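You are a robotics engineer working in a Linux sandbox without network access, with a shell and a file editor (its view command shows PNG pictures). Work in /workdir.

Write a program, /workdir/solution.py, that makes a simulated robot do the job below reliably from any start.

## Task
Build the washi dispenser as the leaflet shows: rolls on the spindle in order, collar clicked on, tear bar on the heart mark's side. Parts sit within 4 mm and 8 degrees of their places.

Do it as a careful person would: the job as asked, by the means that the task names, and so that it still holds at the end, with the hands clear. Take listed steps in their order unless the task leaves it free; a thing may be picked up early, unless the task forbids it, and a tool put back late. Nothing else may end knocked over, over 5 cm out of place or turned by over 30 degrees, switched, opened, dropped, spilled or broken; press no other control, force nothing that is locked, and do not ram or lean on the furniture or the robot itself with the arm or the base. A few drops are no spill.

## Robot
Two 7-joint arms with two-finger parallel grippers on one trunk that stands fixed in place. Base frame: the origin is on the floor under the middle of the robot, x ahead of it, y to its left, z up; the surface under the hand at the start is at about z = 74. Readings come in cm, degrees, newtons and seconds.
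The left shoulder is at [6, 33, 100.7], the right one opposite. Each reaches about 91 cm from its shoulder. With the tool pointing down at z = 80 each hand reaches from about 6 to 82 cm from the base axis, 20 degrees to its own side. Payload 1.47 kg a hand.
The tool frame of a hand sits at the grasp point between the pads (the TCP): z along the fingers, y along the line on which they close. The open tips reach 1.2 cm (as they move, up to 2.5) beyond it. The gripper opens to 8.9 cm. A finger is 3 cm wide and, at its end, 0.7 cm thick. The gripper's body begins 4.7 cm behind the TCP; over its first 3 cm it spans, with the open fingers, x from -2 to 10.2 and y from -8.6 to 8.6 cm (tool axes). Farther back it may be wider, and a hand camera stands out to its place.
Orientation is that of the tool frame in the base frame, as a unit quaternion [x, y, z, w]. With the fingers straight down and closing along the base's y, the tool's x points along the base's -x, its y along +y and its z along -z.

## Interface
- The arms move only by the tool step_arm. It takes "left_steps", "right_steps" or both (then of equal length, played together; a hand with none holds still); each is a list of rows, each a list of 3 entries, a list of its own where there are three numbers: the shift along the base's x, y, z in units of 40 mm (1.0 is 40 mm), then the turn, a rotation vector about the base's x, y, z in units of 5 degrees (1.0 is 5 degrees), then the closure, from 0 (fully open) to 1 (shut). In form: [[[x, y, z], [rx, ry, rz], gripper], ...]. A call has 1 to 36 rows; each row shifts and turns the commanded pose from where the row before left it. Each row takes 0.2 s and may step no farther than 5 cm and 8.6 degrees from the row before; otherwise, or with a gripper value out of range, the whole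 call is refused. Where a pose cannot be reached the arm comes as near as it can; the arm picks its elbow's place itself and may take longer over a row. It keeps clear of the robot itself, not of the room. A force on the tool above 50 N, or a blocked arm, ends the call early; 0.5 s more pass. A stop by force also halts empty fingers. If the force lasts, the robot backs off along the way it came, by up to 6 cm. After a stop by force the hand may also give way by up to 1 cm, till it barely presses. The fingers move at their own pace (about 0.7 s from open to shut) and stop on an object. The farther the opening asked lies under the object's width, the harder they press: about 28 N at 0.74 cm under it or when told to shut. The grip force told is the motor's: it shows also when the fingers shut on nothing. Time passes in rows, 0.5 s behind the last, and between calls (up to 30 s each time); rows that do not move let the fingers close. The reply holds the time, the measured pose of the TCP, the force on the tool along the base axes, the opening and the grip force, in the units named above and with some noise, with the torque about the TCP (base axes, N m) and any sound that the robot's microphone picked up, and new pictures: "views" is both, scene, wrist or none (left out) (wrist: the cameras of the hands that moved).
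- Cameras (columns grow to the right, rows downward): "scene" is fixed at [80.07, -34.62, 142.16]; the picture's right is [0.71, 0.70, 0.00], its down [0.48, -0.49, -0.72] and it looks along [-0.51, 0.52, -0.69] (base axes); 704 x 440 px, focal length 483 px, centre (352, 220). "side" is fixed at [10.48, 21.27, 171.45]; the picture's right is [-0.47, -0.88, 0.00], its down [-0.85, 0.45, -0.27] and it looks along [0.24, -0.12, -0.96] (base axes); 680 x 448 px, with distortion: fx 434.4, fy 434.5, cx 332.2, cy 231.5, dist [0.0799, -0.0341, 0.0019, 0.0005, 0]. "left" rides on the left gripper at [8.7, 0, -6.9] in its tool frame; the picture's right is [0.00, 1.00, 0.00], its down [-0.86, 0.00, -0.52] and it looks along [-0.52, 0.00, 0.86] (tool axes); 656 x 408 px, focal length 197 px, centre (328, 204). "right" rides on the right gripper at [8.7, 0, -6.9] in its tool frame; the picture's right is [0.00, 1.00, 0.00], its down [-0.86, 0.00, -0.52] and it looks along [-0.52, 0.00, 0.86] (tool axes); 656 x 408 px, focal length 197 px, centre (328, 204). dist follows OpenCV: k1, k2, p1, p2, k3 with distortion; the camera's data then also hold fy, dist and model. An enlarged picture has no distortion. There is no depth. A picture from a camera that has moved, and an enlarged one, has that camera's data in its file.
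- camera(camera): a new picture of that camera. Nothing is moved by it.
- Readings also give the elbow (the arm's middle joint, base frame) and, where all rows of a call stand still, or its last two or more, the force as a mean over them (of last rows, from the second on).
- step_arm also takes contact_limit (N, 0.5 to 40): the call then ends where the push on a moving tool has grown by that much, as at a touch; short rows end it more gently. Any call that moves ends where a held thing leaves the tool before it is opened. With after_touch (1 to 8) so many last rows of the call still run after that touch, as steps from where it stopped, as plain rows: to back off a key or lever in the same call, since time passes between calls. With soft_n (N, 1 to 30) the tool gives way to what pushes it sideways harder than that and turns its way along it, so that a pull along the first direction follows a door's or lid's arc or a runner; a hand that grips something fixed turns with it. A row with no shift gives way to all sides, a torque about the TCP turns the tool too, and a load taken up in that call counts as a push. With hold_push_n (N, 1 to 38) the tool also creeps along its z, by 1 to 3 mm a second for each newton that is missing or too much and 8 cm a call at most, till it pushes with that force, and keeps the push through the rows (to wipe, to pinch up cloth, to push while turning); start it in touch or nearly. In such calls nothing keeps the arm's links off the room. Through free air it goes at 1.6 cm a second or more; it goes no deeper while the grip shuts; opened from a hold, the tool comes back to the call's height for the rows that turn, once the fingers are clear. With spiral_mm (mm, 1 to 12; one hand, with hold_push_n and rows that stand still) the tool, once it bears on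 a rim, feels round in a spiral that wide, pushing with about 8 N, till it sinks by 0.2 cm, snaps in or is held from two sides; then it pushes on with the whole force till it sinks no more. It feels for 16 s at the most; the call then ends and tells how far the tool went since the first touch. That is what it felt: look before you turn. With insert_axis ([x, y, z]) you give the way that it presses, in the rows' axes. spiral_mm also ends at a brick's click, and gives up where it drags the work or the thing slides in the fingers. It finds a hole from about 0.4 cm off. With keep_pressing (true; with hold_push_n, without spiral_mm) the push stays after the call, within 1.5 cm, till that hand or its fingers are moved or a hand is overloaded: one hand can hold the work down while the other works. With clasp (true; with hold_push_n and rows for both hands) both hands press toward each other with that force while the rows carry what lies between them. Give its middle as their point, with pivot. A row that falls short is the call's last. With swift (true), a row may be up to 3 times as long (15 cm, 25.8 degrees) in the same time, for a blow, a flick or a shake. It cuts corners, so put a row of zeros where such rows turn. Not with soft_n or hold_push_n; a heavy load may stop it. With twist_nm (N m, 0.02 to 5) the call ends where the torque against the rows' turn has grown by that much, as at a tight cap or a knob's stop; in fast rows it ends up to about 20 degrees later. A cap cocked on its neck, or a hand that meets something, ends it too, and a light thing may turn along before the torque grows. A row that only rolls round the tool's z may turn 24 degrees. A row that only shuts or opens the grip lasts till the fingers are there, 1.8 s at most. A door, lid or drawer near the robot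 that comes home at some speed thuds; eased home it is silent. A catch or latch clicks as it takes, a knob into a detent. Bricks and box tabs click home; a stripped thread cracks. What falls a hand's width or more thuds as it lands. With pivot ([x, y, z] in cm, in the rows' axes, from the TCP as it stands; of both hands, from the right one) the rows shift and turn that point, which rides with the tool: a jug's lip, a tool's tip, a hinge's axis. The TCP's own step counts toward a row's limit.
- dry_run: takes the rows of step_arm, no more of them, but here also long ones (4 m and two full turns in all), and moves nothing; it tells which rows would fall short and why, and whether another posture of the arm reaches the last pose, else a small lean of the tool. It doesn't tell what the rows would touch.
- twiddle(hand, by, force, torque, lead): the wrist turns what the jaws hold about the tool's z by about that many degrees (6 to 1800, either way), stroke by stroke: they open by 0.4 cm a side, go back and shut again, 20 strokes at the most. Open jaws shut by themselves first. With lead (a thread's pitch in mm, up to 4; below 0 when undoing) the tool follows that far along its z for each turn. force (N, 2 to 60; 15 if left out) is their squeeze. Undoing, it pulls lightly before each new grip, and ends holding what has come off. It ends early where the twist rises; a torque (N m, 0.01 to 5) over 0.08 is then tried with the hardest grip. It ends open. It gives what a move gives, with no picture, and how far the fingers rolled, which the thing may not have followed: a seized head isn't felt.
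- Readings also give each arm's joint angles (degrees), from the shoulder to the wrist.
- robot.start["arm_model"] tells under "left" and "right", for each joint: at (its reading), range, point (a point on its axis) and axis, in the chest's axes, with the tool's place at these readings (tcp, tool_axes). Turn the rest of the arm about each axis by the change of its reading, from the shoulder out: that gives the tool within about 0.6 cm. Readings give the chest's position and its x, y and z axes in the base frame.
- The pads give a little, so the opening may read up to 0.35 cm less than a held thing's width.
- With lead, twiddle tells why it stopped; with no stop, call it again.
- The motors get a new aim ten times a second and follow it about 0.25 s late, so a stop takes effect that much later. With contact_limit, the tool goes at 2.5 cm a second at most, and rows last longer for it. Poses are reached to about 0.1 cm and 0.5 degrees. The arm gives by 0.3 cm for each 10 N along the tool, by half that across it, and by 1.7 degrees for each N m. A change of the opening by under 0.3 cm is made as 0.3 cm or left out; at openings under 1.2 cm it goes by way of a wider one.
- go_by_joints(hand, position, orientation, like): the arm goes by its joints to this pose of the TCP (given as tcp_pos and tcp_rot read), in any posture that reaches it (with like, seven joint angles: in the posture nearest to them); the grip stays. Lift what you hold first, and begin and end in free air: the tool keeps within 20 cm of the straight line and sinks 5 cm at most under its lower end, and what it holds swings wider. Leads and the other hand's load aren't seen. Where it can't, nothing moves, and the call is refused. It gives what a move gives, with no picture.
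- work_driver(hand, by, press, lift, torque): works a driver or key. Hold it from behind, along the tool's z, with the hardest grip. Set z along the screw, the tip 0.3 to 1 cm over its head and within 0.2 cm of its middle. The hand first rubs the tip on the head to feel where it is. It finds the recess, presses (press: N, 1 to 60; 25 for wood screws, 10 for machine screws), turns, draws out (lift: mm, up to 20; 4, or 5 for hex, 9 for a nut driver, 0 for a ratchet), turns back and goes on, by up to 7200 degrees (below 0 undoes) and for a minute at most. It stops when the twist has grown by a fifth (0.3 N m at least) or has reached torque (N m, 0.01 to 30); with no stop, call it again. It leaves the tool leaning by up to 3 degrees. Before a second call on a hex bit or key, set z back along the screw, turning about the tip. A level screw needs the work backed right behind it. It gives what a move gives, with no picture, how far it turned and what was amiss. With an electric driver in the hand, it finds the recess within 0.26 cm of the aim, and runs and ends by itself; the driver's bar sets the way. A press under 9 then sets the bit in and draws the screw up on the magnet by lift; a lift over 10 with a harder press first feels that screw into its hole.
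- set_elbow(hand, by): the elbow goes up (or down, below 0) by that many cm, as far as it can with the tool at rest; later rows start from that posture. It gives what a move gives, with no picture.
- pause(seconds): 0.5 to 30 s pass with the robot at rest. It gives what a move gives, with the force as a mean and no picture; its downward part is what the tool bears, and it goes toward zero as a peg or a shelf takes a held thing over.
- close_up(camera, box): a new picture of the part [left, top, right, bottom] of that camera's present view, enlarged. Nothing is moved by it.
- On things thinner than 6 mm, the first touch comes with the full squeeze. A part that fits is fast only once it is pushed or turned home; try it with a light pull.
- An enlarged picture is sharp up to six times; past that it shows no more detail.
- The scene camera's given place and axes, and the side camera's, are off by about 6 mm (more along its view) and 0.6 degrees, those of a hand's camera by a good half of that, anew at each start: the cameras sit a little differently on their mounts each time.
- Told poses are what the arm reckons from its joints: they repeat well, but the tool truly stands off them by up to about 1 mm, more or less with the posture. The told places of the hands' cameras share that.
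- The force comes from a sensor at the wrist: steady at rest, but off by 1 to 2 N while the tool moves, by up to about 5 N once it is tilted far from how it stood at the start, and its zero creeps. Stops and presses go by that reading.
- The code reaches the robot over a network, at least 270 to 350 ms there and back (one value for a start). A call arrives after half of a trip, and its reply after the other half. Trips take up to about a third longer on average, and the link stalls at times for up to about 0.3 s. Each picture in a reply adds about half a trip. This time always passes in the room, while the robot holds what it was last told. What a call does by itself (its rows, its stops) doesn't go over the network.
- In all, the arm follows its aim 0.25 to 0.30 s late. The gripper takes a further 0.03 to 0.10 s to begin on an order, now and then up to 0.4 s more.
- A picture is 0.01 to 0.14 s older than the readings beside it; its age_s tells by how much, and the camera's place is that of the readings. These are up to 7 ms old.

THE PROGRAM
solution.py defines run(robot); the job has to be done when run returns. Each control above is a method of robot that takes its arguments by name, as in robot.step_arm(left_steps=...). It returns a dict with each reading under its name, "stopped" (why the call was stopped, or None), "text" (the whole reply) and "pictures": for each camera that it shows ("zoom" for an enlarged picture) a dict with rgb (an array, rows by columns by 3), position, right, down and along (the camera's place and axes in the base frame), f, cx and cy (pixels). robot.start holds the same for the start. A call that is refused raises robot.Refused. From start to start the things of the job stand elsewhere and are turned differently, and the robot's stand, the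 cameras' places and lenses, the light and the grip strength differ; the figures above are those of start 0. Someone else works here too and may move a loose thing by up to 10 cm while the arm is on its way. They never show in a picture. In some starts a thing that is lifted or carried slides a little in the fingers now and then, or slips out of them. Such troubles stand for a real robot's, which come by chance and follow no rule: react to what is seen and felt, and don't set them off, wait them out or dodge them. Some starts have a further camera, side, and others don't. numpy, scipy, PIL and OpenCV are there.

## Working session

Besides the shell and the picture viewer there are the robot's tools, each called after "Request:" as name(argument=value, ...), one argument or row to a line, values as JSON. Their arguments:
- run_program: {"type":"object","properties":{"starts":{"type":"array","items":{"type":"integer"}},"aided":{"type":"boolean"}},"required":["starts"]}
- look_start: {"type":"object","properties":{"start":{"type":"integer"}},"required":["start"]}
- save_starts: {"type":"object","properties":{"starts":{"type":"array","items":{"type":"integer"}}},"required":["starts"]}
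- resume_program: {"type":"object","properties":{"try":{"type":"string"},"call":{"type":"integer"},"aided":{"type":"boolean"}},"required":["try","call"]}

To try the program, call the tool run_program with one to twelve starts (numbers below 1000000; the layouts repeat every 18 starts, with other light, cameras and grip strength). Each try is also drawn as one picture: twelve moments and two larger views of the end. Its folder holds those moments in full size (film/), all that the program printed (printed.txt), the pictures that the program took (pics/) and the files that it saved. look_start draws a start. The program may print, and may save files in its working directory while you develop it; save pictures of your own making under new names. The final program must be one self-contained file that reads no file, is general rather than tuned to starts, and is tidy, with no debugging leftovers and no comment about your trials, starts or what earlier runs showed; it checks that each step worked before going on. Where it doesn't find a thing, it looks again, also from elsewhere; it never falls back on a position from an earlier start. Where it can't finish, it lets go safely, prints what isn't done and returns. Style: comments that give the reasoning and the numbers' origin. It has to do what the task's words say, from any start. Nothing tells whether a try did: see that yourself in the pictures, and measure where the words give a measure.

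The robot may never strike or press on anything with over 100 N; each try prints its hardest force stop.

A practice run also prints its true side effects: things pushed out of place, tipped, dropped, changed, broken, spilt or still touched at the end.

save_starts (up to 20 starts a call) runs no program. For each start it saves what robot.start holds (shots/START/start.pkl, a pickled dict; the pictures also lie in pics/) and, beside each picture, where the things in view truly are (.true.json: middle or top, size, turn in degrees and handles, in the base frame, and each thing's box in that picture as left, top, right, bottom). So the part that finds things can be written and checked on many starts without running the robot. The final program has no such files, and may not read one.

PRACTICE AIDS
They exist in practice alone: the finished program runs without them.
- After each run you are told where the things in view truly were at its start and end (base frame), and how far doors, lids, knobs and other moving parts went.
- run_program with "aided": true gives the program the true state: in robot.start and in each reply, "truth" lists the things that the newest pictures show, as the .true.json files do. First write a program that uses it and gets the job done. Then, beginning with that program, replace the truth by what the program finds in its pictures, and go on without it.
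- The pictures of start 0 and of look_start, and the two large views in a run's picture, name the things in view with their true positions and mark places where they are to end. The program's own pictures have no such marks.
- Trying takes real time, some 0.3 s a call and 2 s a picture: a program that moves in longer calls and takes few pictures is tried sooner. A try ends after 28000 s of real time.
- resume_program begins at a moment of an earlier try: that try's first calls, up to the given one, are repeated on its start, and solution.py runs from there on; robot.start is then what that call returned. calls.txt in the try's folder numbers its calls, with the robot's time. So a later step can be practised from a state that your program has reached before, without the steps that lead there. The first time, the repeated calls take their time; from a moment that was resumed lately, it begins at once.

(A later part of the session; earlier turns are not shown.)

Request:
run_program(
  starts=[400,401,402,403,404,405,406,407,408,409,410,411],
)

```text
start 400: the program ran to its end; ended at 768 s after 392 calls; force stops 0; side effects: none; picture: runs/027_start400/film.png
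truly, at the start (base frame, cm): dispenser cheek middle [30.2, 21.4, 78.7], turned -90.0 degrees; dispenser cheek middle [36.2, 21.4, 78.7], turned -90.0 degrees; tear bar middle [45.7, 21.0, 76.5], turned -90.0 degrees; roll spindle middle [41.2, 5.4, 76.7], turned 6.0 degrees; washi roll middle [27.9, -25.9, 75.8], turned 40.0 degrees; washi roll middle [36.0, -19.7, 75.8], turned 47.0 degrees; washi roll middle [52.3, -9.3, 75.8], turned 104.0 degrees; washi roll middle [32.7, -9.3, 75.8], turned 76.0 degrees; washi roll middle [23.7, -7.4, 75.7], turned -8.0 degrees; spindle collar middle [44.5, 5.5, 75.6], turned 20.0 degrees; dispenser kit board middle [39.2, 2.0, 75.4], turned -90.0 degrees; dispenser base middle [34.2, 2.0, 76.0], turned -90.0 degrees; dispenser leaflet middle [71.1, 7.2, 87.3], turned -100.0 degrees; folded teal t-shirt middle [58.2, -38.4, 77.0], turned -89.0 degrees; folded teal t-shirt middle [58.8, -37.8, 75.0], turned -91.0 degrees; yellow t-shirt middle [61.3, 43.3, 77.7], its own corners (two of the hem, then the upper outer ends) [[62.8, 38.5, 74.5], [56.8, 40.2, 74.6], [52.6, 43.1, 74.5], [62.6, 46.8, 74.6]], the middle of its top edge [56.8, 41.5, 79.1], 18% lying open
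truly, at the end (base frame, cm): dispenser cheek middle [34.3, 7.5, 79.0], turned 0.0 degrees; dispenser cheek middle [34.3, -3.6, 79.0], turned 0.0 degrees; tear bar middle [31.1, 2.0, 80.3], turned -90.0 degrees; roll spindle middle [35.5, 1.9, 81.0], turned 0.0 degrees; washi roll middle [35.5, 5.1, 81.0], turned 0.0 degrees; washi roll middle [35.5, 3.5, 81.0], turned -180.0 degrees; washi roll middle [35.5, 1.8, 81.0], turned 180.0 degrees; washi roll middle [35.5, 0.3, 81.0], turned 180.0 degrees; washi roll middle [35.5, -1.2, 81.0], turned 0.0 degrees; spindle collar middle [35.5, -2.6, 81.0], turned 0.0 degrees; folded teal t-shirt middle [58.2, -38.4, 77.0], turned -89.0 degrees; folded teal t-shirt middle [58.8, -37.8, 75.0], turned -91.0 degrees; yellow t-shirt middle [61.3, 43.3, 77.7], its own corners (two of the hem, then the upper outer ends) [[62.8, 38.5, 74.5], [56.8, 40.2, 74.6], [52.6, 43.1, 74.5], [62.6, 46.8, 74.6]], the middle of its top edge [56.8, 41.5, 79.1], 18% lying open
The dispenser is built.

start 401: the program ran to its end; ended at 831 s after 412 calls; force stops 0; side effects: none; picture: runs/027_start401/film.png
truly, at the start (base frame, cm): dispenser cheek middle [30.2, 21.4, 78.7], turned -90.0 degrees; dispenser cheek middle [36.2, 21.4, 78.7], turned -90.0 degrees; tear bar middle [45.7, 21.0, 76.5], turned -90.0 degrees; roll spindle middle [41.1, 16.5, 76.7], turned 175.0 degrees; washi roll middle [52.4, -18.2, 75.8], turned -170.0 degrees; washi roll middle [31.9, -22.7, 75.8], turned -17.0 degrees; washi roll middle [45.6, 2.4, 75.8], turned 179.0 degrees; washi roll middle [55.0, -11.2, 75.5], turned -24.0 degrees; washi roll middle [39.5, -10.1, 75.8], turned 78.0 degrees; spindle collar middle [26.2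, -10.2, 75.6], turned -23.0 degrees; dispenser base middle [34.2, 2.0, 76.0], turned -90.0 degrees; dispenser kit board middle [39.2, 2.0, 75.4], turned -90.0 degrees; dispenser leaflet middle [72.9, 2.7, 87.3], turned -93.0 degrees; folded teal t-shirt middle [58.2, -38.4, 77.0], turned -89.0 degrees; folded teal t-shirt middle [58.8, -37.9, 75.0], turned -91.0 degrees; yellow t-shirt middle [61.4, 43.3, 77.7], its own corners (two of the hem, then the upper outer ends) [[62.8, 38.4, 74.5], [56.8, 40.2, 74.6], [52.7, 43.1, 74.5], [62.7, 46.8, 74.6]], the middle of its top edge [56.8, 41.5, 79.1], 18% lying open
truly, at the end (base frame, cm): dispenser cheek middle [34.3, 7.6, 79.0], turned 0.0 degrees; dispenser cheek middle [34.3, -3.5, 79.0], turned 0.0 degrees; tear bar middle [31.3, 2.0, 80.3], turned -90.0 degrees; roll spindle middle [35.7, 1.9, 81.0], turned 180.0 degrees; washi roll middle [35.7, 5.1, 81.0], turned 180.0 degrees; washi roll middle [35.7, 3.3, 81.0], turned 0.0 degrees; washi roll middle [35.6, 1.8, 81.0], turned 180.0 degrees; washi roll middle [35.6, 0.3, 81.0], turned 0.0 degrees; washi roll middle [35.6, -1.2, 81.0], turned 180.0 degrees; spindle collar middle [35.6, -2.6, 81.0], turned 0.0 degrees; folded teal t-shirt middle [58.2, -38.4, 77.0], turned -89.0 degrees; folded teal t-shirt middle [58.8, -37.9, 75.0], turned -91.0 degrees; yellow t-shirt middle [61.4, 43.3, 77.7], its own corners (two of the hem, then the upper outer ends) [[62.8, 38.4, 74.5], [56.8, 40.2, 74.6], [52.7, 43.1, 74.5], [62.7, 46.8, 74.6]], the middle of its top edge [56.8, 41.5, 79.1], 18% lying open
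the tear bar has left the fingers
the tear bar has left the fingers
The dispenser is built.

start 402: the program ran to its end; ended at 823 s after 382 calls; force stops 0; side effects: none; picture: runs/027_start402/film.png
truly, at the start (base frame, cm): dispenser cheek middle [35.2, 16.4, 78.7], turned -90.0 degrees; dispenser cheek middle [41.2, 16.4, 78.7], turned -90.0 degrees; tear bar middle [50.7, 16.0, 76.5], turned -90.0 degrees; roll spindle middle [57.1, -3.9, 76.5], turned -96.0 degrees; washi roll middle [31.2, -24.7, 75.8], turned 103.0 degrees; washi roll middle [52.9, -26.4, 75.8], turned -42.0 degrees; washi roll middle [28.4, -2.9, 75.5], turned 41.0 degrees; washi roll middle [55.5, -16.9, 75.8], turned 7.0 degrees; washi roll middle [48.3, -14.7, 75.8], turned -40.0 degrees; spindle collar middle [30.1, 7.1, 75.6], turned 143.0 degrees; folded teal t-shirt middle [63.2, -43.4, 77.0], turned -89.0 degrees; folded teal t-shirt middle [63.8, -42.8, 75.0], turned -91.0 degrees; dispenser base middle [39.2, -3.0, 76.0], turned -90.0 degrees; dispenser kit board middle [44.2, -3.0, 75.4], turned -90.0 degrees; dispenser leaflet middle [77.3, -1.5, 87.3], turned -97.0 degrees; yellow t-shirt middle [66.3, 38.3, 77.7], its own corners (two of the hem, then the upper outer ends) [[67.8, 33.5, 74.5], [61.8, 35.2, 74.6], [57.6, 38.1, 74.5], [67.6, 41.8, 74.6]], the middle of its top edge [61.8, 36.5, 79.1], 18% lying open
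truly, at the end (base frame, cm): dispenser cheek middle [39.3, 2.6, 79.0], turned 0.0 degrees; dispenser cheek middle [39.3, -8.6, 79.0], turned 0.0 degrees; tear bar middle [36.2, -3.0, 80.3], turned -90.0 degrees; roll spindle middle [40.6, -2.9, 81.0], turned 0.0 degrees; washi roll middle [40.6, 0.2, 81.0], turned 0.0 degrees; washi roll middle [40.6, -1.4, 81.0], turned 0.0 degrees; washi roll middle [40.6, -3.0, 81.0], turned -180.0 degrees; washi roll middle [40.6, -4.5, 81.0], turned 0.0 degrees; washi roll middle [40.6, -6.1, 81.0], turned 0.0 degrees; spindle collar middle [40.6, -7.4, 81.0], turned 0.0 degrees
The dispenser is built.

start 403: the program ran to its end; ended at 751 s after 372 calls; force stops 0; side effects: none; picture: runs/027_start403/film.png
truly, at the start (base frame, cm): dispenser cheek middle [30.2, 16.4, 78.7], turned -90.0 degrees; dispenser cheek middle [36.2, 16.4, 78.7], turned -90.0 degrees; tear bar middle [45.7, 16.0, 76.5], turned -90.0 degrees; roll spindle middle [44.1, -3.5, 76.7], turned -41.0 degrees; washi roll middle [28.0, -28.3, 75.8], turned -4.0 degrees; washi roll middle [52.8, -15.0, 75.8], turned -93.0 degrees; washi roll middle [38.4, -27.1, 75.8], turned -134.0 degrees; washi roll middle [25.3, 0.7, 75.8], turned -80.0 degrees; washi roll middle [45.2, -17.0, 75.8], turned 130.0 degrees; spindle collar middle [23.9, -17.6, 75.5], turned -77.0 degrees; dispenser kit board middle [39.2, -3.0, 75.4], turned -90.0 degrees; dispenser base middle [34.2, -3.0, 76.0], turned -90.0 degrees; dispenser leaflet middle [73.4, -3.9, 87.3], turned -86.0 degrees; folded teal t-shirt middle [58.2, -43.4, 77.0], turned -89.0 degrees; folded teal t-shirt middle [58.8, -42.8, 75.0], turned -91.0 degrees; yellow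 t-shirt middle [61.3, 38.3, 77.7], its own corners (two of the hem, then the upper outer ends) [[62.8, 33.5, 74.5], [56.8, 35.2, 74.6], [52.6, 38.1, 74.5], [62.6, 41.8, 74.6]], the middle of its top edge [56.8, 36.5, 79.1], 18% lying open
truly, at the end (base frame, cm): dispenser cheek middle [34.3, 2.5, 79.0], turned 0.0 degrees; dispenser cheek middle [34.3, -8.6, 79.0], turned 0.0 degrees; tear bar middle [31.2, -3.0, 80.3], turned -90.0 degrees; roll spindle middle [35.6, -2.9, 81.0], turned -180.0 degrees; washi roll middle [35.6, 0.3, 81.0], turned 0.0 degrees; washi roll middle [35.6, -1.5, 81.0], turned 180.0 degrees; washi roll middle [35.6, -3.0, 81.0], turned 180.0 degrees; washi roll middle [35.6, -4.5, 81.0], turned -180.0 degrees; washi roll middle [35.6, -6.0, 81.0], turned 0.0 degrees; spindle collar middle [35.6, -7.4, 81.0], turned -180.0 degrees; folded teal t-shirt middle [58.2, -43.4, 77.0], turned -89.0 degrees; yellow t-shirt middle [61.3, 38.3, 77.7], its own corners (two of the hem, then the upper outer ends) [[62.8, 33.5, 74.5], [56.8, 35.2, 74.6], [52.6, 38.1, 74.5], [62.6, 41.8, 74.6]], the middle of its top edge [56.8, 36.5, 79.1], 18% lying open; t-shirt basket middle [60.2, 38.0, 77.2], turned 0.0 degrees; folded teal t-shirt middle [58.8, -42.8, 75.0], turned -91.0 degrees
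The dispenser is built.

start 404: the program ran to its end; ended at 833 s after 412 calls; force stops 0; side effects: none; picture: runs/027_start404/film.png
truly, at the start (base frame, cm): dispenser cheek middle [30.2, 26.4, 78.7], turned -90.0 degrees; dispenser cheek middle [36.2, 26.4, 78.7], turned -90.0 degrees; tear bar middle [45.7, 26.0, 76.5], turned -90.0 degrees; roll spindle middle [58.8, 26.8, 75.6], turned 8.0 degrees; washi roll middle [37.0, -14.6, 75.8], turned 60.0 degrees; washi roll middle [52.4, -14.5, 75.8], turned 177.0 degrees; washi roll middle [27.0, -18.7, 75.8], turned 120.0 degrees; washi roll middle [30.7, -4.6, 75.8], turned 152.0 degrees; washi roll middle [48.4, 6.7, 75.8], turned 15.0 degrees; spindle collar middle [48.8, -4.9, 75.6], turned 110.0 degrees; dispenser base middle [34.2, 7.0, 76.0], turned -90.0 degrees; dispenser kit board middle [39.2, 7.0, 75.4], turned -90.0 degrees; folded teal t-shirt middle [58.2, -33.4, 77.0], turned -89.0 degrees; folded teal t-shirt middle [58.8, -32.9, 75.0], turned -91.0 degrees; dispenser leaflet middle [73.4, 6.7, 87.3], turned -80.0 degrees; yellow t-shirt middle [61.4, 48.3, 77.7], its own corners (two of the hem, then the upper outer ends) [[62.8, 43.4, 74.5], [56.8, 45.2, 74.6], [52.7, 48.1, 74.5], [62.7, 51.8, 74.6]], the middle of its top edge [56.8, 46.5, 79.1], 18% lying open
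truly, at the end (base frame, cm): dispenser cheek middle [34.3, 12.5, 79.0], turned 0.0 degrees; dispenser cheek middle [34.2, 1.4, 79.0], turned 0.0 degrees; tear bar middle [31.2, 7.0, 80.3], turned -90.0 degrees; roll spindle middle [35.6, 6.9, 81.0], turned -1.0 degrees; washi roll middle [35.6, 10.0, 81.0], turned 179.0 degrees; washi roll middle [35.6, 8.2, 81.0], turned 179.0 degrees; washi roll middle [35.6, 6.7, 81.0], turned 179.0 degrees; washi roll middle [35.6, 5.2, 81.0], turned 179.0 degrees; washi roll middle [35.6, 3.7, 81.0], turned -1.0 degrees; spindle collar middle [35.5, 2.4, 81.0], turned 179.0 degrees; folded teal t-shirt middle [58.2, -33.4, 77.0], turned -89.0 degrees; dispenser base middle [34.2, 7.0, 76.0], turned -90.0 degrees; dispenser kit board middle [39.2, 7.0, 75.4], turned -90.0 degrees; folded teal t-shirt middle [58.8, -32.9, 75.0], turned -91.0 degrees
the spindle has left the fingers
The dispenser is built.

start 405: the program ran to its end; ended at 800 s after 393 calls; force stops 0; side effects: none; picture: runs/027_start405/film.png
truly, at the start (base frame, cm): dispenser cheek middle [40.2, 26.4, 78.7], turned -90.0 degrees; dispenser cheek middle [46.2, 26.4, 78.7], turned -90.0 degrees; tear bar middle [55.7, 26.0, 76.5], turned -90.0 degrees; roll spindle middle [55.9, 15.4, 76.7], turned -105.0 degrees; washi roll middle [37.2, -19.2, 75.8], turned -38.0 degrees; washi roll middle [63.9, -5.2, 75.8], turned -71.0 degrees; washi roll middle [34.4, 9.0, 75.8], turned 129.0 degrees; washi roll middle [34.3, -8.9, 75.8], turned -175.0 degrees; washi roll middle [56.6, 7.3, 75.8], turned 176.0 degrees; spindle collar middle [53.2, -8.9, 75.6], turned -112.0 degrees; dispenser base middle [44.2, 7.0, 76.0],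 turned -90.0 degrees; dispenser kit board middle [49.2, 7.0, 75.4], turned -90.0 degrees; yellow t-shirt middle [71.3, 48.3, 77.7], its own corners (two of the hem, then the upper outer ends) [[72.8, 43.5, 74.5], [66.8, 45.2, 74.6], [62.6, 48.1, 74.5], [72.6, 51.8, 74.6]], the middle of its top edge [66.8, 46.5, 79.1], 18% lying open; t-shirt basket middle [70.2, 48.0, 77.2], turned 0.0 degrees; folded teal t-shirt middle [68.2, -33.4, 77.0], turned -89.0 degrees; folded teal t-shirt middle [68.8, -32.8, 75.0], turned -91.0 degrees
truly, at the end (base frame, cm): dispenser cheek middle [44.3, 12.5, 79.0], turned 0.0 degrees; dispenser cheek middle [44.3, 1.5, 79.0], turned 0.0 degrees; tear bar middle [41.2, 7.0, 80.3], turned -90.0 degrees; roll spindle middle [45.6, 7.1, 81.0], turned 180.0 degrees; washi roll middle [45.7, 10.2, 81.0], turned 0.0 degrees; washi roll middle [45.6, 8.4, 81.0], turned 0.0 degrees; washi roll middle [45.6, 6.9, 81.0], turned 180.0 degrees; washi roll middle [45.6, 5.4, 81.0], turned 179.0 degrees; washi roll middle [45.6, 3.9, 81.0], turned 180.0 degrees; spindle collar middle [45.6, 2.5, 81.0], turned 180.0 degrees; dispenser base middle [44.2, 7.0, 76.0], turned -90.0 degrees
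the right hand was stopped 0.7 cm short
The dispenser is built.

start 406: the program ran to its end; ended at 860 s after 408 calls; force stops 0; side effects: none; picture: runs/027_start406/film.png
truly, at the start (base frame, cm): dispenser cheek middle [30.2, 16.4, 78.7], turned -90.0 degrees; dispenser cheek middle [36.2, 16.4, 78.7], turned -90.0 degrees; tear bar middle [45.7, 16.0, 76.5], turned -90.0 degrees; roll spindle middle [45.8, -18.4, 76.7], turned 173.0 degrees; washi roll middle [39.0, -17.6, 75.8], turned 38.0 degrees; washi roll middle [52.9, -21.5, 75.8], turned 12.0 degrees; washi roll middle [34.4, -26.0, 75.8], turned 73.0 degrees; washi roll middle [25.6, -13.3, 75.8], turned 0.0 degrees; washi roll middle [24.9, -6.2, 75.8], turned 107.0 degrees; spindle collar middle [46.1, 2.5, 75.6], turned -149.0 degrees; folded teal t-shirt middle [58.2, -43.4, 77.0], turned -89.0 degrees; folded teal t-shirt middle [58.8, -42.8, 75.0], turned -91.0 degrees; dispenser kit board middle [39.2, -3.0, 75.4], turned -90.0 degrees; dispenser base middle [34.2, -3.0, 76.0], turned -90.0 degrees; dispenser leaflet middle [72.5, -4.9, 87.3], turned -102.0 degrees; yellow t-shirt middle [61.3, 38.3, 77.7], its own corners (two of the hem, then the upper outer ends) [[62.8, 33.5, 74.5], [56.8, 35.2, 74.6], [52.6, 38.1, 74.5], [62.6, 41.8, 74.6]], the middle of its top edge [56.8, 36.5, 79.1], 18% lying open
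truly, at the end (base frame, cm): dispenser cheek middle [34.3, 2.6, 79.0], turned 0.0 degrees; dispenser cheek middle [34.3, -8.6, 79.0], turned 0.0 degrees; tear bar middle [31.2, -3.0, 80.3], turned -91.0 degrees; roll spindle middle [35.6, -3.0, 81.0], turned 180.0 degrees; washi roll middle [35.6, 0.2, 81.0], turned 0.0 degrees; washi roll middle [35.6, -1.6, 81.0], turned 0.0 degrees; washi roll middle [35.6, -3.1, 81.0], turned 0.0 degrees; washi roll middle [35.6, -4.6, 81.0], turned 180.0 degrees; washi roll middle [35.6, -6.2, 81.0], turned 0.0 degrees; spindle collar middle [35.5, -7.5, 81.0], turned 180.0 degrees; folded teal t-shirt middle [58.2, -43.4, 77.0], turned -89.0 degrees; yellow t-shirt middle [61.3, 38.3, 77.7], its own corners (two of the hem, then the upper outer ends) [[62.8, 33.5, 74.5], [56.8, 35.2, 74.6], [52.6, 38.1, 74.5], [62.6, 41.8, 74.6]], the middle of its top edge [56.8, 36.5, 79.1], 18% lying open; t-shirt basket middle [60.2, 38.0, 77.2], turned 0.0 degrees; folded teal t-shirt middle [58.8, -42.8, 75.0], turned -91.0 degrees
the spindle is no longer where it was
The dispenser is built.

start 407: the program ran to its end; ended at 833 s after 393 calls; force stops 0; side effects: none; picture: runs/027_start407/film.png
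truly, at the start (base frame, cm): dispenser cheek middle [30.2, 31.4, 78.7], turned -90.0 degrees; dispenser cheek middle [36.2, 31.4, 78.7], turned -90.0 degrees; tear bar middle [45.7, 31.0, 76.5], turned -90.0 degrees; roll spindle middle [45.3, 20.2, 76.7], turned 87.0 degrees; washi roll middle [34.3, -12.3, 75.8], turned -14.0 degrees; washi roll middle [54.6, -8.1, 75.7], turned -46.0 degrees; washi roll middle [42.0, -15.4, 75.8], turned 46.0 degrees; washi roll middle [24.9, -5.6, 75.8], turned 175.0 degrees; washi roll middle [39.6, 0.4, 75.8], turned 125.0 degrees; spindle collar middle [25.8, 10.4, 75.6], turned 3.0 degrees; dispenser base middle [34.2, 12.0, 76.0], turned -90.0 degrees; dispenser kit board middle [39.2, 12.0, 75.4], turned -90.0 degrees; folded teal t-shirt middle [58.2, -28.4, 77.0], turned -89.0 degrees; folded teal t-shirt middle [58.8, -27.8, 75.0], turned -91.0 degrees; dispenser leaflet middle [71.1, 12.1, 87.3], turned -83.0 degrees
truly, at the end (base frame, cm): dispenser cheek middle [34.3, 17.5, 79.0], turned 0.0 degrees; dispenser cheek middle [34.3, 6.4, 79.0], turned 0.0 degrees; tear bar middle [31.3, 12.0, 80.3], turned -90.0 degrees; roll spindle middle [35.6, 12.0, 81.0], turned -180.0 degrees; washi roll middle [35.7, 15.1, 81.0], turned 0.0 degrees; washi roll middle [35.7, 13.3, 81.0], turned 0.0 degrees; washi roll middle [35.6, 11.8, 81.0], turned 0.0 degrees; washi roll middle [35.6, 10.3, 81.0], turned 180.0 degrees; washi roll middle [35.6, 8.8, 81.0], turned -180.0 degrees; spindle collar middle [35.6, 7.5, 81.0], turned -180.0 degrees; dispenser base middle [34.2, 12.0, 76.0], turned -90.0 degrees; dispenser kit board middle [39.2, 12.0, 75.4], turned -90.0 degrees; folded teal t-shirt middle [58.2, -28.4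, 77.0], turned -89.0 degrees; folded teal t-shirt middle [58.8, -27.8, 75.0], turned -91.0 degrees
The dispenser is built.

start 408: the program ran to its end; ended at 95 s after 21 calls; force stops 0; side effects: none; picture: runs/027_start408/film.png
truly, at the start (base frame, cm): dispenser cheek middle [30.2, 31.4, 78.7], turned -90.0 degrees; dispenser cheek middle [36.2, 31.4, 78.7], turned -90.0 degrees; tear bar middle [45.7, 31.0, 76.5], turned -90.0 degrees; roll spindle middle [52.0, 26.6, 76.7], turned -166.0 degrees; washi roll middle [29.2, -11.5, 75.8], turned -90.0 degrees; washi roll middle [42.8, -12.4, 75.8], turned 77.0 degrees; washi roll middle [26.9, -3.4, 75.8], turned -40.0 degrees; washi roll middle [24.4, 13.1, 75.8], turned 0.0 degrees; washi roll middle [48.7, -0.6, 75.8], turned -128.0 degrees; spindle collar middle [49.6, 17.2, 75.6], turned 74.0 degrees; dispenser base middle [34.2, 12.0, 76.0], turned -90.0 degrees; dispenser kit board middle [39.2, 12.0, 75.4], turned -90.0 degrees; yellow t-shirt middle [61.3, 53.3, 77.7], its own corners (two of the hem, then the upper outer ends) [[62.8, 48.5, 74.5], [56.8, 50.2, 74.6], [52.6, 53.1, 74.5], [62.6, 56.8, 74.6]], the middle of its top edge [56.8, 51.5, 79.1], 18% lying open; dispenser leaflet middle [68.9, 18.2, 87.3], turned -84.0 degrees; t-shirt basket middle [60.2, 53.0, 77.2], turned 0.0 degrees
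truly, at the end (base frame, cm): dispenser cheek middle [30.2, 31.4, 78.7], turned -90.0 degrees; dispenser cheek middle [36.2, 31.4, 78.7], turned -90.0 degrees; tear bar middle [45.7, 31.0, 76.5], turned -90.0 degrees; roll spindle middle [52.0, 26.6, 76.7], turned -166.0 degrees; washi roll middle [29.2, -11.5, 75.8], turned -90.0 degrees; washi roll middle [42.8, -12.4, 75.8], turned 77.0 degrees; washi roll middle [26.9, -3.4, 75.8], turned -40.0 degrees; washi roll middle [24.4, 13.1, 75.8], turned 0.0 degrees; washi roll middle [48.7, -0.6, 75.8], turned -128.0 degrees; spindle collar middle [49.6, 17.2, 75.6], turned 74.0 degrees; dispenser base middle [34.2, 12.0, 76.0], turned -90.0 degrees; dispenser kit board middle [39.2, 12.0, 75.4], turned -90.0 degrees; dispenser leaflet middle [68.9, 18.2, 87.3], turned -84.0 degrees
there is no clear way for the left arm
there is no clear way for the left arm
there is no clear way for the left arm
there is no clear way for the left arm
there is no clear way for the left arm
there is no clear way for the left arm
there is no clear way for the left arm
there is no clear way for the left arm
there is no clear way for the right arm
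there is no clear way for the right arm
there is no clear way for the right arm
Not done: find the kit; stand the spindle up; thread the pink roll; thread the teal roll; thread the orange roll; thread the purple roll; thread the black roll; click the collar on; find the heart mark; set the first cheek in; set the second cheek in; lay the spindle in the notches; set the tear bar in; check the dispenser

start 409: the program ran to its end; ended at 777 s after 374 calls; force stops 0; side effects: none; picture: runs/027_start409/film.png
truly, at the start (base frame, cm): dispenser cheek middle [30.2, 11.4, 78.7], turned -90.0 degrees; dispenser cheek middle [36.2, 11.4, 78.7], turned -90.0 degrees; tear bar middle [45.7, 11.0, 76.5], turned -90.0 degrees; roll spindle middle [36.3, -28.6, 76.7], turned -68.0 degrees; washi roll middle [25.4, -23.5, 75.8], turned 119.0 degrees; washi roll middle [23.8, -12.6, 75.7], turned -127.0 degrees; washi roll middle [44.6, -21.5, 75.8], turned -38.0 degrees; washi roll middle [24.5, 4.3, 75.8], turned 51.0 degrees; washi roll middle [52.7, -22.5, 75.8], turned -101.0 degrees; spindle collar middle [48.9, -6.7, 75.6], turned -33.0 degrees; folded teal t-shirt middle [58.2, -48.4, 77.0], turned -89.0 degrees; folded teal t-shirt middle [58.8, -47.9, 75.0], turned -91.0 degrees; dispenser base middle [34.2, -8.0, 76.0], turned -90.0 degrees; dispenser kit board middle [39.2, -8.0, 75.4], turned -90.0 degrees; dispenser leaflet middle [72.4, -10.3, 87.3], turned -91.0 degrees
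truly, at the end (base frame, cm): dispenser cheek middle [34.3, -2.5, 79.0], turned 0.0 degrees; dispenser cheek middle [34.3, -13.6, 79.0], turned 0.0 degrees; tear bar middle [31.2, -8.1, 80.3], turned -90.0 degrees; roll spindle middle [35.6, -8.0, 81.0], turned 1.0 degrees; washi roll middle [35.6, -4.9, 81.0], turned -179.0 degrees; washi roll middle [35.6, -6.6, 81.0], turned 174.0 degrees; washi roll middle [35.6, -8.1, 81.0], turned -179.0 degrees; washi roll middle [35.6, -9.7, 81.0], turned 1.0 degrees; washi roll middle [35.7, -11.2, 81.0], turned -179.0 degrees; spindle collar middle [35.7, -12.5, 81.0], turned -179.0 degrees; dispenser base middle [34.2, -8.0, 76.0], turned -90.0 degrees; yellow t-shirt middle [61.4, 33.3, 77.7], its own corners (two of the hem, then the upper outer ends) [[62.8, 28.4, 74.5], [56.8, 30.2, 74.6], [52.7, 33.1, 74.5], [62.7, 36.8, 74.6]], the middle of its top edge [56.8, 31.5, 79.1], 18% lying open; t-shirt basket middle [60.2, 33.0, 77.2], turned 0.0 degrees; dispenser kit board middle [39.2, -8.0, 75.4], turned -90.0 degrees; folded teal t-shirt middle [58.2, -48.4, 77.0], turned -89.0 degrees
The dispenser is built.

start 410: the program ran to its end; ended at 804 s after 385 calls; force stops 0; side effects: none; picture: runs/027_start410/film.png
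truly, at the start (base frame, cm): dispenser cheek middle [30.2, 31.4, 78.7], turned -90.0 degrees; dispenser cheek middle [36.2, 31.4, 78.7], turned -90.0 degrees; tear bar middle [45.7, 31.0, 76.5], turned -90.0 degrees; roll spindle middle [42.6, -11.8, 76.7], turned 47.0 degrees; washi roll middle [30.9, -0.7, 75.8], turned -97.0 degrees; washi roll middle [52.9, -6.1, 75.8], turned 172.0 degrees; washi roll middle [53.6, 0.3, 75.8], turned 85.0 degrees; washi roll middle [23.2, -3.4, 75.5], turned 81.0 degrees; washi roll middle [52.5, 21.6, 75.8], turned -151.0 degrees; spindle collar middle [42.6, -1.8, 75.6], turned 16.0 degrees; dispenser base middle [34.2, 12.0, 76.0], turned -90.0 degrees; dispenser kit board middle [39.2, 12.0, 75.4], turned -90.0 degrees; dispenser leaflet middle [71.7, 14.1, 87.3], turned -93.0 degrees
truly, at the end (base frame, cm): dispenser cheek middle [34.3, 17.5, 79.0], turned 0.0 degrees; dispenser cheek middle [34.3, 6.4, 79.0], turned 0.0 degrees; tear bar middle [31.2, 12.0, 80.3], turned -90.0 degrees; roll spindle middle [35.6, 12.0, 81.0], turned 180.0 degrees; washi roll middle [35.7, 15.1, 81.0], turned 0.0 degrees; washi roll middle [35.6, 13.3, 81.0], turned 180.0 degrees; washi roll middle [35.6, 11.8, 81.0], turned 180.0 degrees; washi roll middle [35.6, 10.3, 81.0], turned 180.0 degrees; washi roll middle [35.7, 8.8, 81.0], turned 180.0 degrees; spindle collar middle [35.6, 7.5, 81.0], turned 0.0 degrees; dispenser base middle [34.2, 12.0, 76.0], turned -90.0 degrees; dispenser kit board middle [39.2, 12.0, 75.4], turned -90.0 degrees; folded teal t-shirt middle [58.2, -28.4, 77.0], turned -89.0 degrees; folded teal t-shirt middle [58.8, -27.9, 75.0], turned -91.0 degrees
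The dispenser is built.

start 411: the program ran to its end; ended at 1061 s after 469 calls; force stops 0; side effects: none; picture: runs/027_start411/film.png
truly, at the start (base frame, cm): dispenser cheek middle [45.2, 16.4, 78.7], turned -90.0 degrees; dispenser cheek middle [51.2, 16.4, 78.7], turned -90.0 degrees; tear bar middle [60.7, 16.0, 76.5], turned -90.0 degrees; roll spindle middle [58.9, 4.7, 76.7], turned 55.0 degrees; washi roll middle [42.0, -24.6, 75.8], turned 89.0 degrees; washi roll middle [55.7, -20.1, 75.8], turned 62.0 degrees; washi roll middle [65.8, -24.1, 75.8], turned 142.0 degrees; washi roll middle [44.3, -14.2, 75.8], turned 113.0 degrees; washi roll middle [59.9, -12.3, 75.8], turned 91.0 degrees; spindle collar middle [69.9, -15.3, 75.3], turned 117.0 degrees; dispenser base middle [49.2, -3.0, 76.0], turned -90.0 degrees; dispenser kit board middle [54.2, -3.0, 75.4], turned -90.0 degrees
truly, at the end (base frame, cm): dispenser cheek middle [49.3, 2.5, 79.0], turned 0.0 degrees; dispenser cheek middle [49.3, -8.5, 79.0], turned 0.0 degrees; tear bar middle [46.2, -3.0, 80.3], turned -90.0 degrees; roll spindle middle [50.6, -3.0, 81.0], turned 0.0 degrees; washi roll middle [50.6, 0.2, 81.0], turned 0.0 degrees; washi roll middle [50.6, -1.6, 81.0], turned 1.0 degrees; washi roll middle [50.5, -3.1, 81.0], turned -180.0 degrees; washi roll middle [50.6, -4.6, 81.0], turned -180.0 degrees; washi roll middle [50.6, -6.1, 81.0], turned 0.0 degrees; spindle collar middle [50.6, -7.5, 81.0], turned 180.0 degrees
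the first cheek has left the fingers
The dispenser is built.
```

```bash
cd /workdir; ls; wc -l src/*.py; cat src/50_place.py
```

```text
dev
mk.sh
mont.py
pics
runs
shots
solution.py
src
start0
tr.py
v
   256 src/10_geometry.py
    89 src/20_parts.py
   286 src/30_vision.py
   223 src/40_arm.py
   125 src/45_kinds.py
   178 src/50_place.py
   325 src/60_survey.py
   663 src/70_job.py
  2145 total


# ------------------------------------------------------------------ the workplace

class Thing:
    """Something on the table. Its pose is None while it is not known, and once it is built into another."""

    def __init__(self, name, shape, T=None):
        self.name, self.shape, self.pose = name, shape, T


class Part(Thing):
    def __init__(self, name, kind):
        super().__init__(name, kind.shape)
        self.kind = kind
        self.last = None        # where it was last known to be
        self.places = []        # where it stands if it is in a holder, or on its way into a joint

    def lose(self):
        if self.pose is not None:
            self.last, self.pose = self.pose, None


# The robot's own platform and the pole on it, as the scene camera shows them.
PLINTH_X, PLINTH_Y = 17, 47
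PLINTH = Shape(2).box((-15, PLINTH_X), (-PLINTH_Y, PLINTH_Y), (60, 75)).box((-8, 9), (-5, 5), (75, 150))

# The room that loose parts can take up before they are found: the spindle is 13 cm long and may stand.
UNSEEN = Shape(20).box((15, 85), (-60, 60), (TABLE_Z, TABLE_Z + 14.5))

# How far a way keeps the arm, and the hand, from everything, with a cost for making do with less. The models are good
# to 1 cm, but in mid-swing the joints need not keep in step, and 3 degrees at the elbow move the hand by over 2 cm.
MARGINS = [(cost, np.array(margins)) for cost, margins in
           ((0, (2, 5)), (0.5, (0.8, 5)), (1.8, (1, 3)), (6, (0.5, 1.5)), (12, (0.25, 0.25)))]


class Workplace:
    """The two arms among the things on the table: where they can go and what they can see."""

    def __init__(self, robot):
        self.robot = robot
        self.arms = [Arm(robot, "left"), Arm(robot, "right")]
        # Till the board is found, the walls are taken to be as near as the robot's platform lets them be.
        self.walls = Thing("walls", WALLS, pose((PLINTH_X - TABLE_FRONT, -PLINTH_Y - WALL_Y, BOARD_Z)))
        self.surroundings = [Thing("table", TABLE, np.eye(4)), Thing("plinth", PLINTH, np.eye(4)), self.walls]
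        self.things = list(self.surroundings)

    def other(self, arm):
        return self.arms[arm is self.arms[0]]

    def scenery(self, *without):
        """All that is known to stand about, as (shape, pose), but for what the hands hold."""
        without += tuple(arm.load for arm in self.arms)
        return [(thing.shape, thing.pose) for thing in self.things if thing.pose is not None and thing not in without]

    def room(self, arm, q, scenery, other_q, width=None):
        """How far the arm at the joints q, with its load, is from the scenery and from the other arm."""
        other = self.other(arm)
        shapes, (links, housings) = arm.shapes(arm.kin.forward(q)[0], width), arm.kin.links(q)
        scenery, others = scenery + other.shapes(other.kin.forward(other_q)[0]), other.kin.links(other_q)[0]
        return min(gap(shapes, scenery), np.linalg.norm(links[:, None] - others, axis=2).min() - 2 * LINK_R,
                   *(shape.distance(carry(inv(T), others)).min() - LINK_R for shape, T in shapes),
                   *(shape.distance(carry(inv(T), np.r_[links, housings])).min() - LINK_R for shape, T in scenery))

    def route(self, arm, goal, scenery):
        """Joint waypoints to the goal: straight there if that is clear, else over raised points."""
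        @functools.lru_cache(None)
        def room(*q):
            """The room of the whole arm, and that of the hand with its load."""
            return np.array([self.room(arm, np.array(q), scenery, self.other(arm).joints),
                             gap(arm.shapes(arm.kin.forward(np.array(q))[0]), things, 6)])

        def raised(q, height, aside=0 * X):
            T = arm.kin.forward(q)[0]
            return arm.kin.solve(shifted(T, max(height - T[2, 3], 0) * Z + aside), q, 0)[0]

        def clear(q, margins):
            # The ends may be tighter than the margins, but from 0.3 radians away the room has to grow.
            near_ends = [room(*end) - 0.1 * np.abs(room(*end)) - 0.01 + margins * max(np.abs(q - end).max() - 0.3, 0)
                         for end in (arm.joints, goal)]
            return (room(*q) > np.min([margins, *near_ends], axis=0)).all()

        def cost(way):
            # A load is carried low, so that it doesn't stray far if it should slip.
            return len(way) / 10 + bool(arm.load) * max(arm.kin.forward(q)[0][2, 3] for q in way) / 8

        things = self.scenery()
        if room(*goal)[0] < 0.2:
            return None
        ways = [[goal]]
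        asides = [raised(arm.joints, arm.tool[2, 3] + 5, 12 * turn(azimuth * Z) @ X) for azimuth in range(0, 360, 45)]
        for height in (90, 96, 103, 112):
            up, half, over = (raised(q, height) for q in (arm.joints, (arm.joints + goal) / 2, goal))
            ways += [[up, goal], [over, goal], [up, over, goal], [half, over, goal], [up, half, over, goal]]
            ways += [[aside, over, goal] for aside in asides if height > 90]
        ways += [[aside, goal] for aside in asides] + [[up, arm.rest, over, goal]]
        for k, start in itertools.product((1, 2, 4), (arm.joints, up)):     # some joints first, then the others
            if start is not None:
                ways += [[start, np.r_[a[:k], b[k:]], goal] for a, b in ((start, goal), (goal, start))]
        ways = [(cost(way), way) for way in ways if all(q is not None for q in way)]
        for (_, margins), (_, way) in sorted(itertools.product(MARGINS, ways), key=lambda pair: pair[0][0] + pair[1][0]):
            if all(clear(q, margins) for q in way) and all(
                    clear(q, margins) for a, b in zip([arm.joints] + way, way)
                    for q in np.linspace(a, b, 2 + int(np.abs(b - a).max() / 0.04))):
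                return way
        return None

    def rise(self, arm):
        """Straight up, till the hand is above anything that may lie about unseen or comes near the other arm."""
        T, q = arm.tool, arm.joints
        while gap(arm.shapes(T), [(UNSEEN, np.eye(4))]) < 1.5:
            q = arm.kin.solve(shifted(T, Z), q, 0)[0]
            if q is None or self.room(arm, q, [], self.other(arm).joints) < 1.5:
                break
            T = shifted(T, Z)
        if T is not arm.tool:
            arm.line(T, 0.5, contact_limit=15)
            arm.aim = arm.tool

    def go(self, arm, goal, unseen):
        """Take the arm to these joints if there is a clear way; tells whether there was."""
        if unseen:
            self.rise(arm)
        way = self.route(arm, goal, self.scenery() + [(UNSEEN, np.eye(4))] * unseen)
        for q in way or []:
            if np.abs(q - arm.joints).max() > 0.02:
                arm.swing_to(q)
        return way is not None

    def make_way(self, arm, unseen=False):
        """Send the other arm to rest, after this one if this one shuts it in."""
        other = self.other(arm)
        return self.go(other, other.rest, unseen) or (self.go(arm, arm.rest, unseen) and self.go(other, other.rest, unseen))

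    def travel(self, arm, goal, unseen=False):
        """Take the arm to these joints; the other arm is sent to rest if it is in the way."""
        if not (self.go(arm, goal, unseen) or (self.make_way(arm, unseen) and self.go(arm, goal, unseen))):
            raise Trouble(f"there is no clear way for the {arm.side} arm")

    def screens(self, arm):
        """What of the two hands can stand in the way of this hand's camera."""
        return hand_at(arm.tool, arm.width)[:2] + hand_at(self.other(arm).tool, self.other(arm).width)

    def look(self, arm, points, margin=0.0):
        """A close-up of the points, and of that much round them, by that hand's camera."""
        points = (np.asarray(points)[:, None] + margin * np.vstack([np.eye(3), -np.eye(3)])).reshape(-1, 3)
        reply = self.robot.close_up(camera=arm.side, box=arm.frame_round(points))
        return View(reply["pictures"]["zoom"], arm.mount, self.screens(arm))

    def look_from_above(self, arms, target, azimuths, elevation, distance):
        """Bring the arm that gets there most easily to a view of the target from one of these azimuths."""
        scenery = self.scenery() + [(UNSEEN, np.eye(4))]

        def candidate(arm, azimuth, aim):
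            yield abs(aim - 15) / 50
            q, cost = arm.kin.posture(arm.vantage(target, azimuth, elevation, distance, aim))
            yield cost
            yield 0.2 * np.abs(q - arm.joints).max() if self.room(arm, q, scenery, self.other(arm).rest) > 2 else np.inf
            return arm, q

        free = [arm for arm in arms if not arm.load]
        best = cheapest(candidate(*case) for case in itertools.product(free, azimuths, (15, 28, 2)))
        if best is None:
            return None
        arm, q = best
        if apart(self.other(arm).tool, pose(target))[0] < 45:
            self.make_way(arm, unseen=True)
        self.travel(arm, q, unseen=True)
        return arm


def block(centre, half):
    """The corners of an upright box."""
    return centre + np.array(list(itertools.product((-1, 1), repeat=3))) * half


def level(T, z):
    return pose((T[0, 3], T[1, 3], z), turn(heading(T[:3, 0]) * Z))
```

```bash
cd /workdir; cut -c1-260 runs/027_start408/log.txt | head -120; cat runs/027_start408/printed.txt | head -40
```

```text
[0s #0] STEP survey
[0s #0] ROUTE none right 1.7s
[0s #0] ROUTE left - 1 top 111 mid 9 0.2s
[10s #1]   swing left [ 31.96  33.01 109.68] [ -1. -42.   0. 131.   0.  91.  -0.] dq 0.6
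[10s #1] ROUTE none right 1.6s
[10s #1] ROUTE none left 0.0s
[10s #1] ROUTE none right 1.6s
[10s #1] ROUTE none right 1.7s
[10s #1] TROUBLE there is no clear way for the left arm
[17s #3] ROUTE none right 1.8s
[17s #3] ROUTE none right 1.7s
[17s #3] ROUTE none left 0.0s
[17s #3] ROUTE none right 4.1s
[17s #3] ROUTE none right 5.6s
[17s #3] TROUBLE there is no clear way for the left arm
[27s #5] ROUTE none right 1.7s
[27s #5] ROUTE none right 1.7s
[27s #5] ROUTE none left 0.0s
[27s #5] ROUTE none right 1.6s
[27s #5] ROUTE none right 1.7s
[27s #5] TROUBLE there is no clear way for the left arm
[36s #7] ROUTE none right 6.4s
[36s #7] ROUTE none right 5.9s
[36s #7] ROUTE none left 0.0s
[36s #7] ROUTE none right 5.4s
[36s #7] ROUTE none right 3.7s
[36s #7] TROUBLE there is no clear way for the left arm
[46s #9] ROUTE none right 1.6s
[46s #9] ROUTE none right 1.6s
[46s #9] ROUTE none left 0.0s
[46s #9] ROUTE none right 2.0s
[46s #9] ROUTE none right 2.2s
[46s #9] TROUBLE there is no clear way for the left arm
[55s #11] ROUTE none right 2.8s
[55s #11] ROUTE none right 2.3s
[55s #11] ROUTE none left 0.0s
[55s #11] ROUTE none right 1.8s
[55s #11] ROUTE none right 2.4s
[55s #11] TROUBLE there is no clear way for the left arm
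[64s #13] ROUTE none right 3.6s
[64s #13] ROUTE none right 4.7s
[64s #13] ROUTE none left 0.0s
[64s #13] ROUTE none right 2.7s
[64s #13] ROUTE none right 2.4s
[64s #13] TROUBLE there is no clear way for the left arm
[74s #15] ROUTE none right 1.8s
[74s #15] ROUTE none right 3.9s
[74s #15] ROUTE none left 0.0s
[74s #15] ROUTE none right 3.5s
[74s #15] ROUTE none right 2.8s
[74s #15] TROUBLE there is no clear way for the left arm
[83s #17] ROUTE none right 3.6s
[83s #17] ROUTE none right 4.9s
[83s #17] TROUBLE there is no clear way for the right arm
[89s #19] ROUTE none right 5.7s
[89s #19] ROUTE none right 8.6s
[89s #19] TROUBLE there is no clear way for the right arm
[95s #21] ROUTE none right 10.2s
[95s #21] ROUTE none right 6.7s
[95s #21] TROUBLE there is no clear way for the right arm
[95s #21] END real 249
there is no clear way for the left arm
there is no clear way for the left arm
there is no clear way for the left arm
there is no clear way for the left arm
there is no clear way for the left arm
there is no clear way for the left arm
there is no clear way for the left arm
there is no clear way for the left arm
there is no clear way for the right arm
there is no clear way for the right arm
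there is no clear way for the right arm
Not done: find the kit; stand the spindle up; thread the pink roll; thread the teal roll; thread the orange roll; thread the purple roll; thread the black roll; click the collar on; find the heart mark; set the first cheek in; set the second cheek in; lay the spindle in the notches; set the tear bar in; check the dispenser
```

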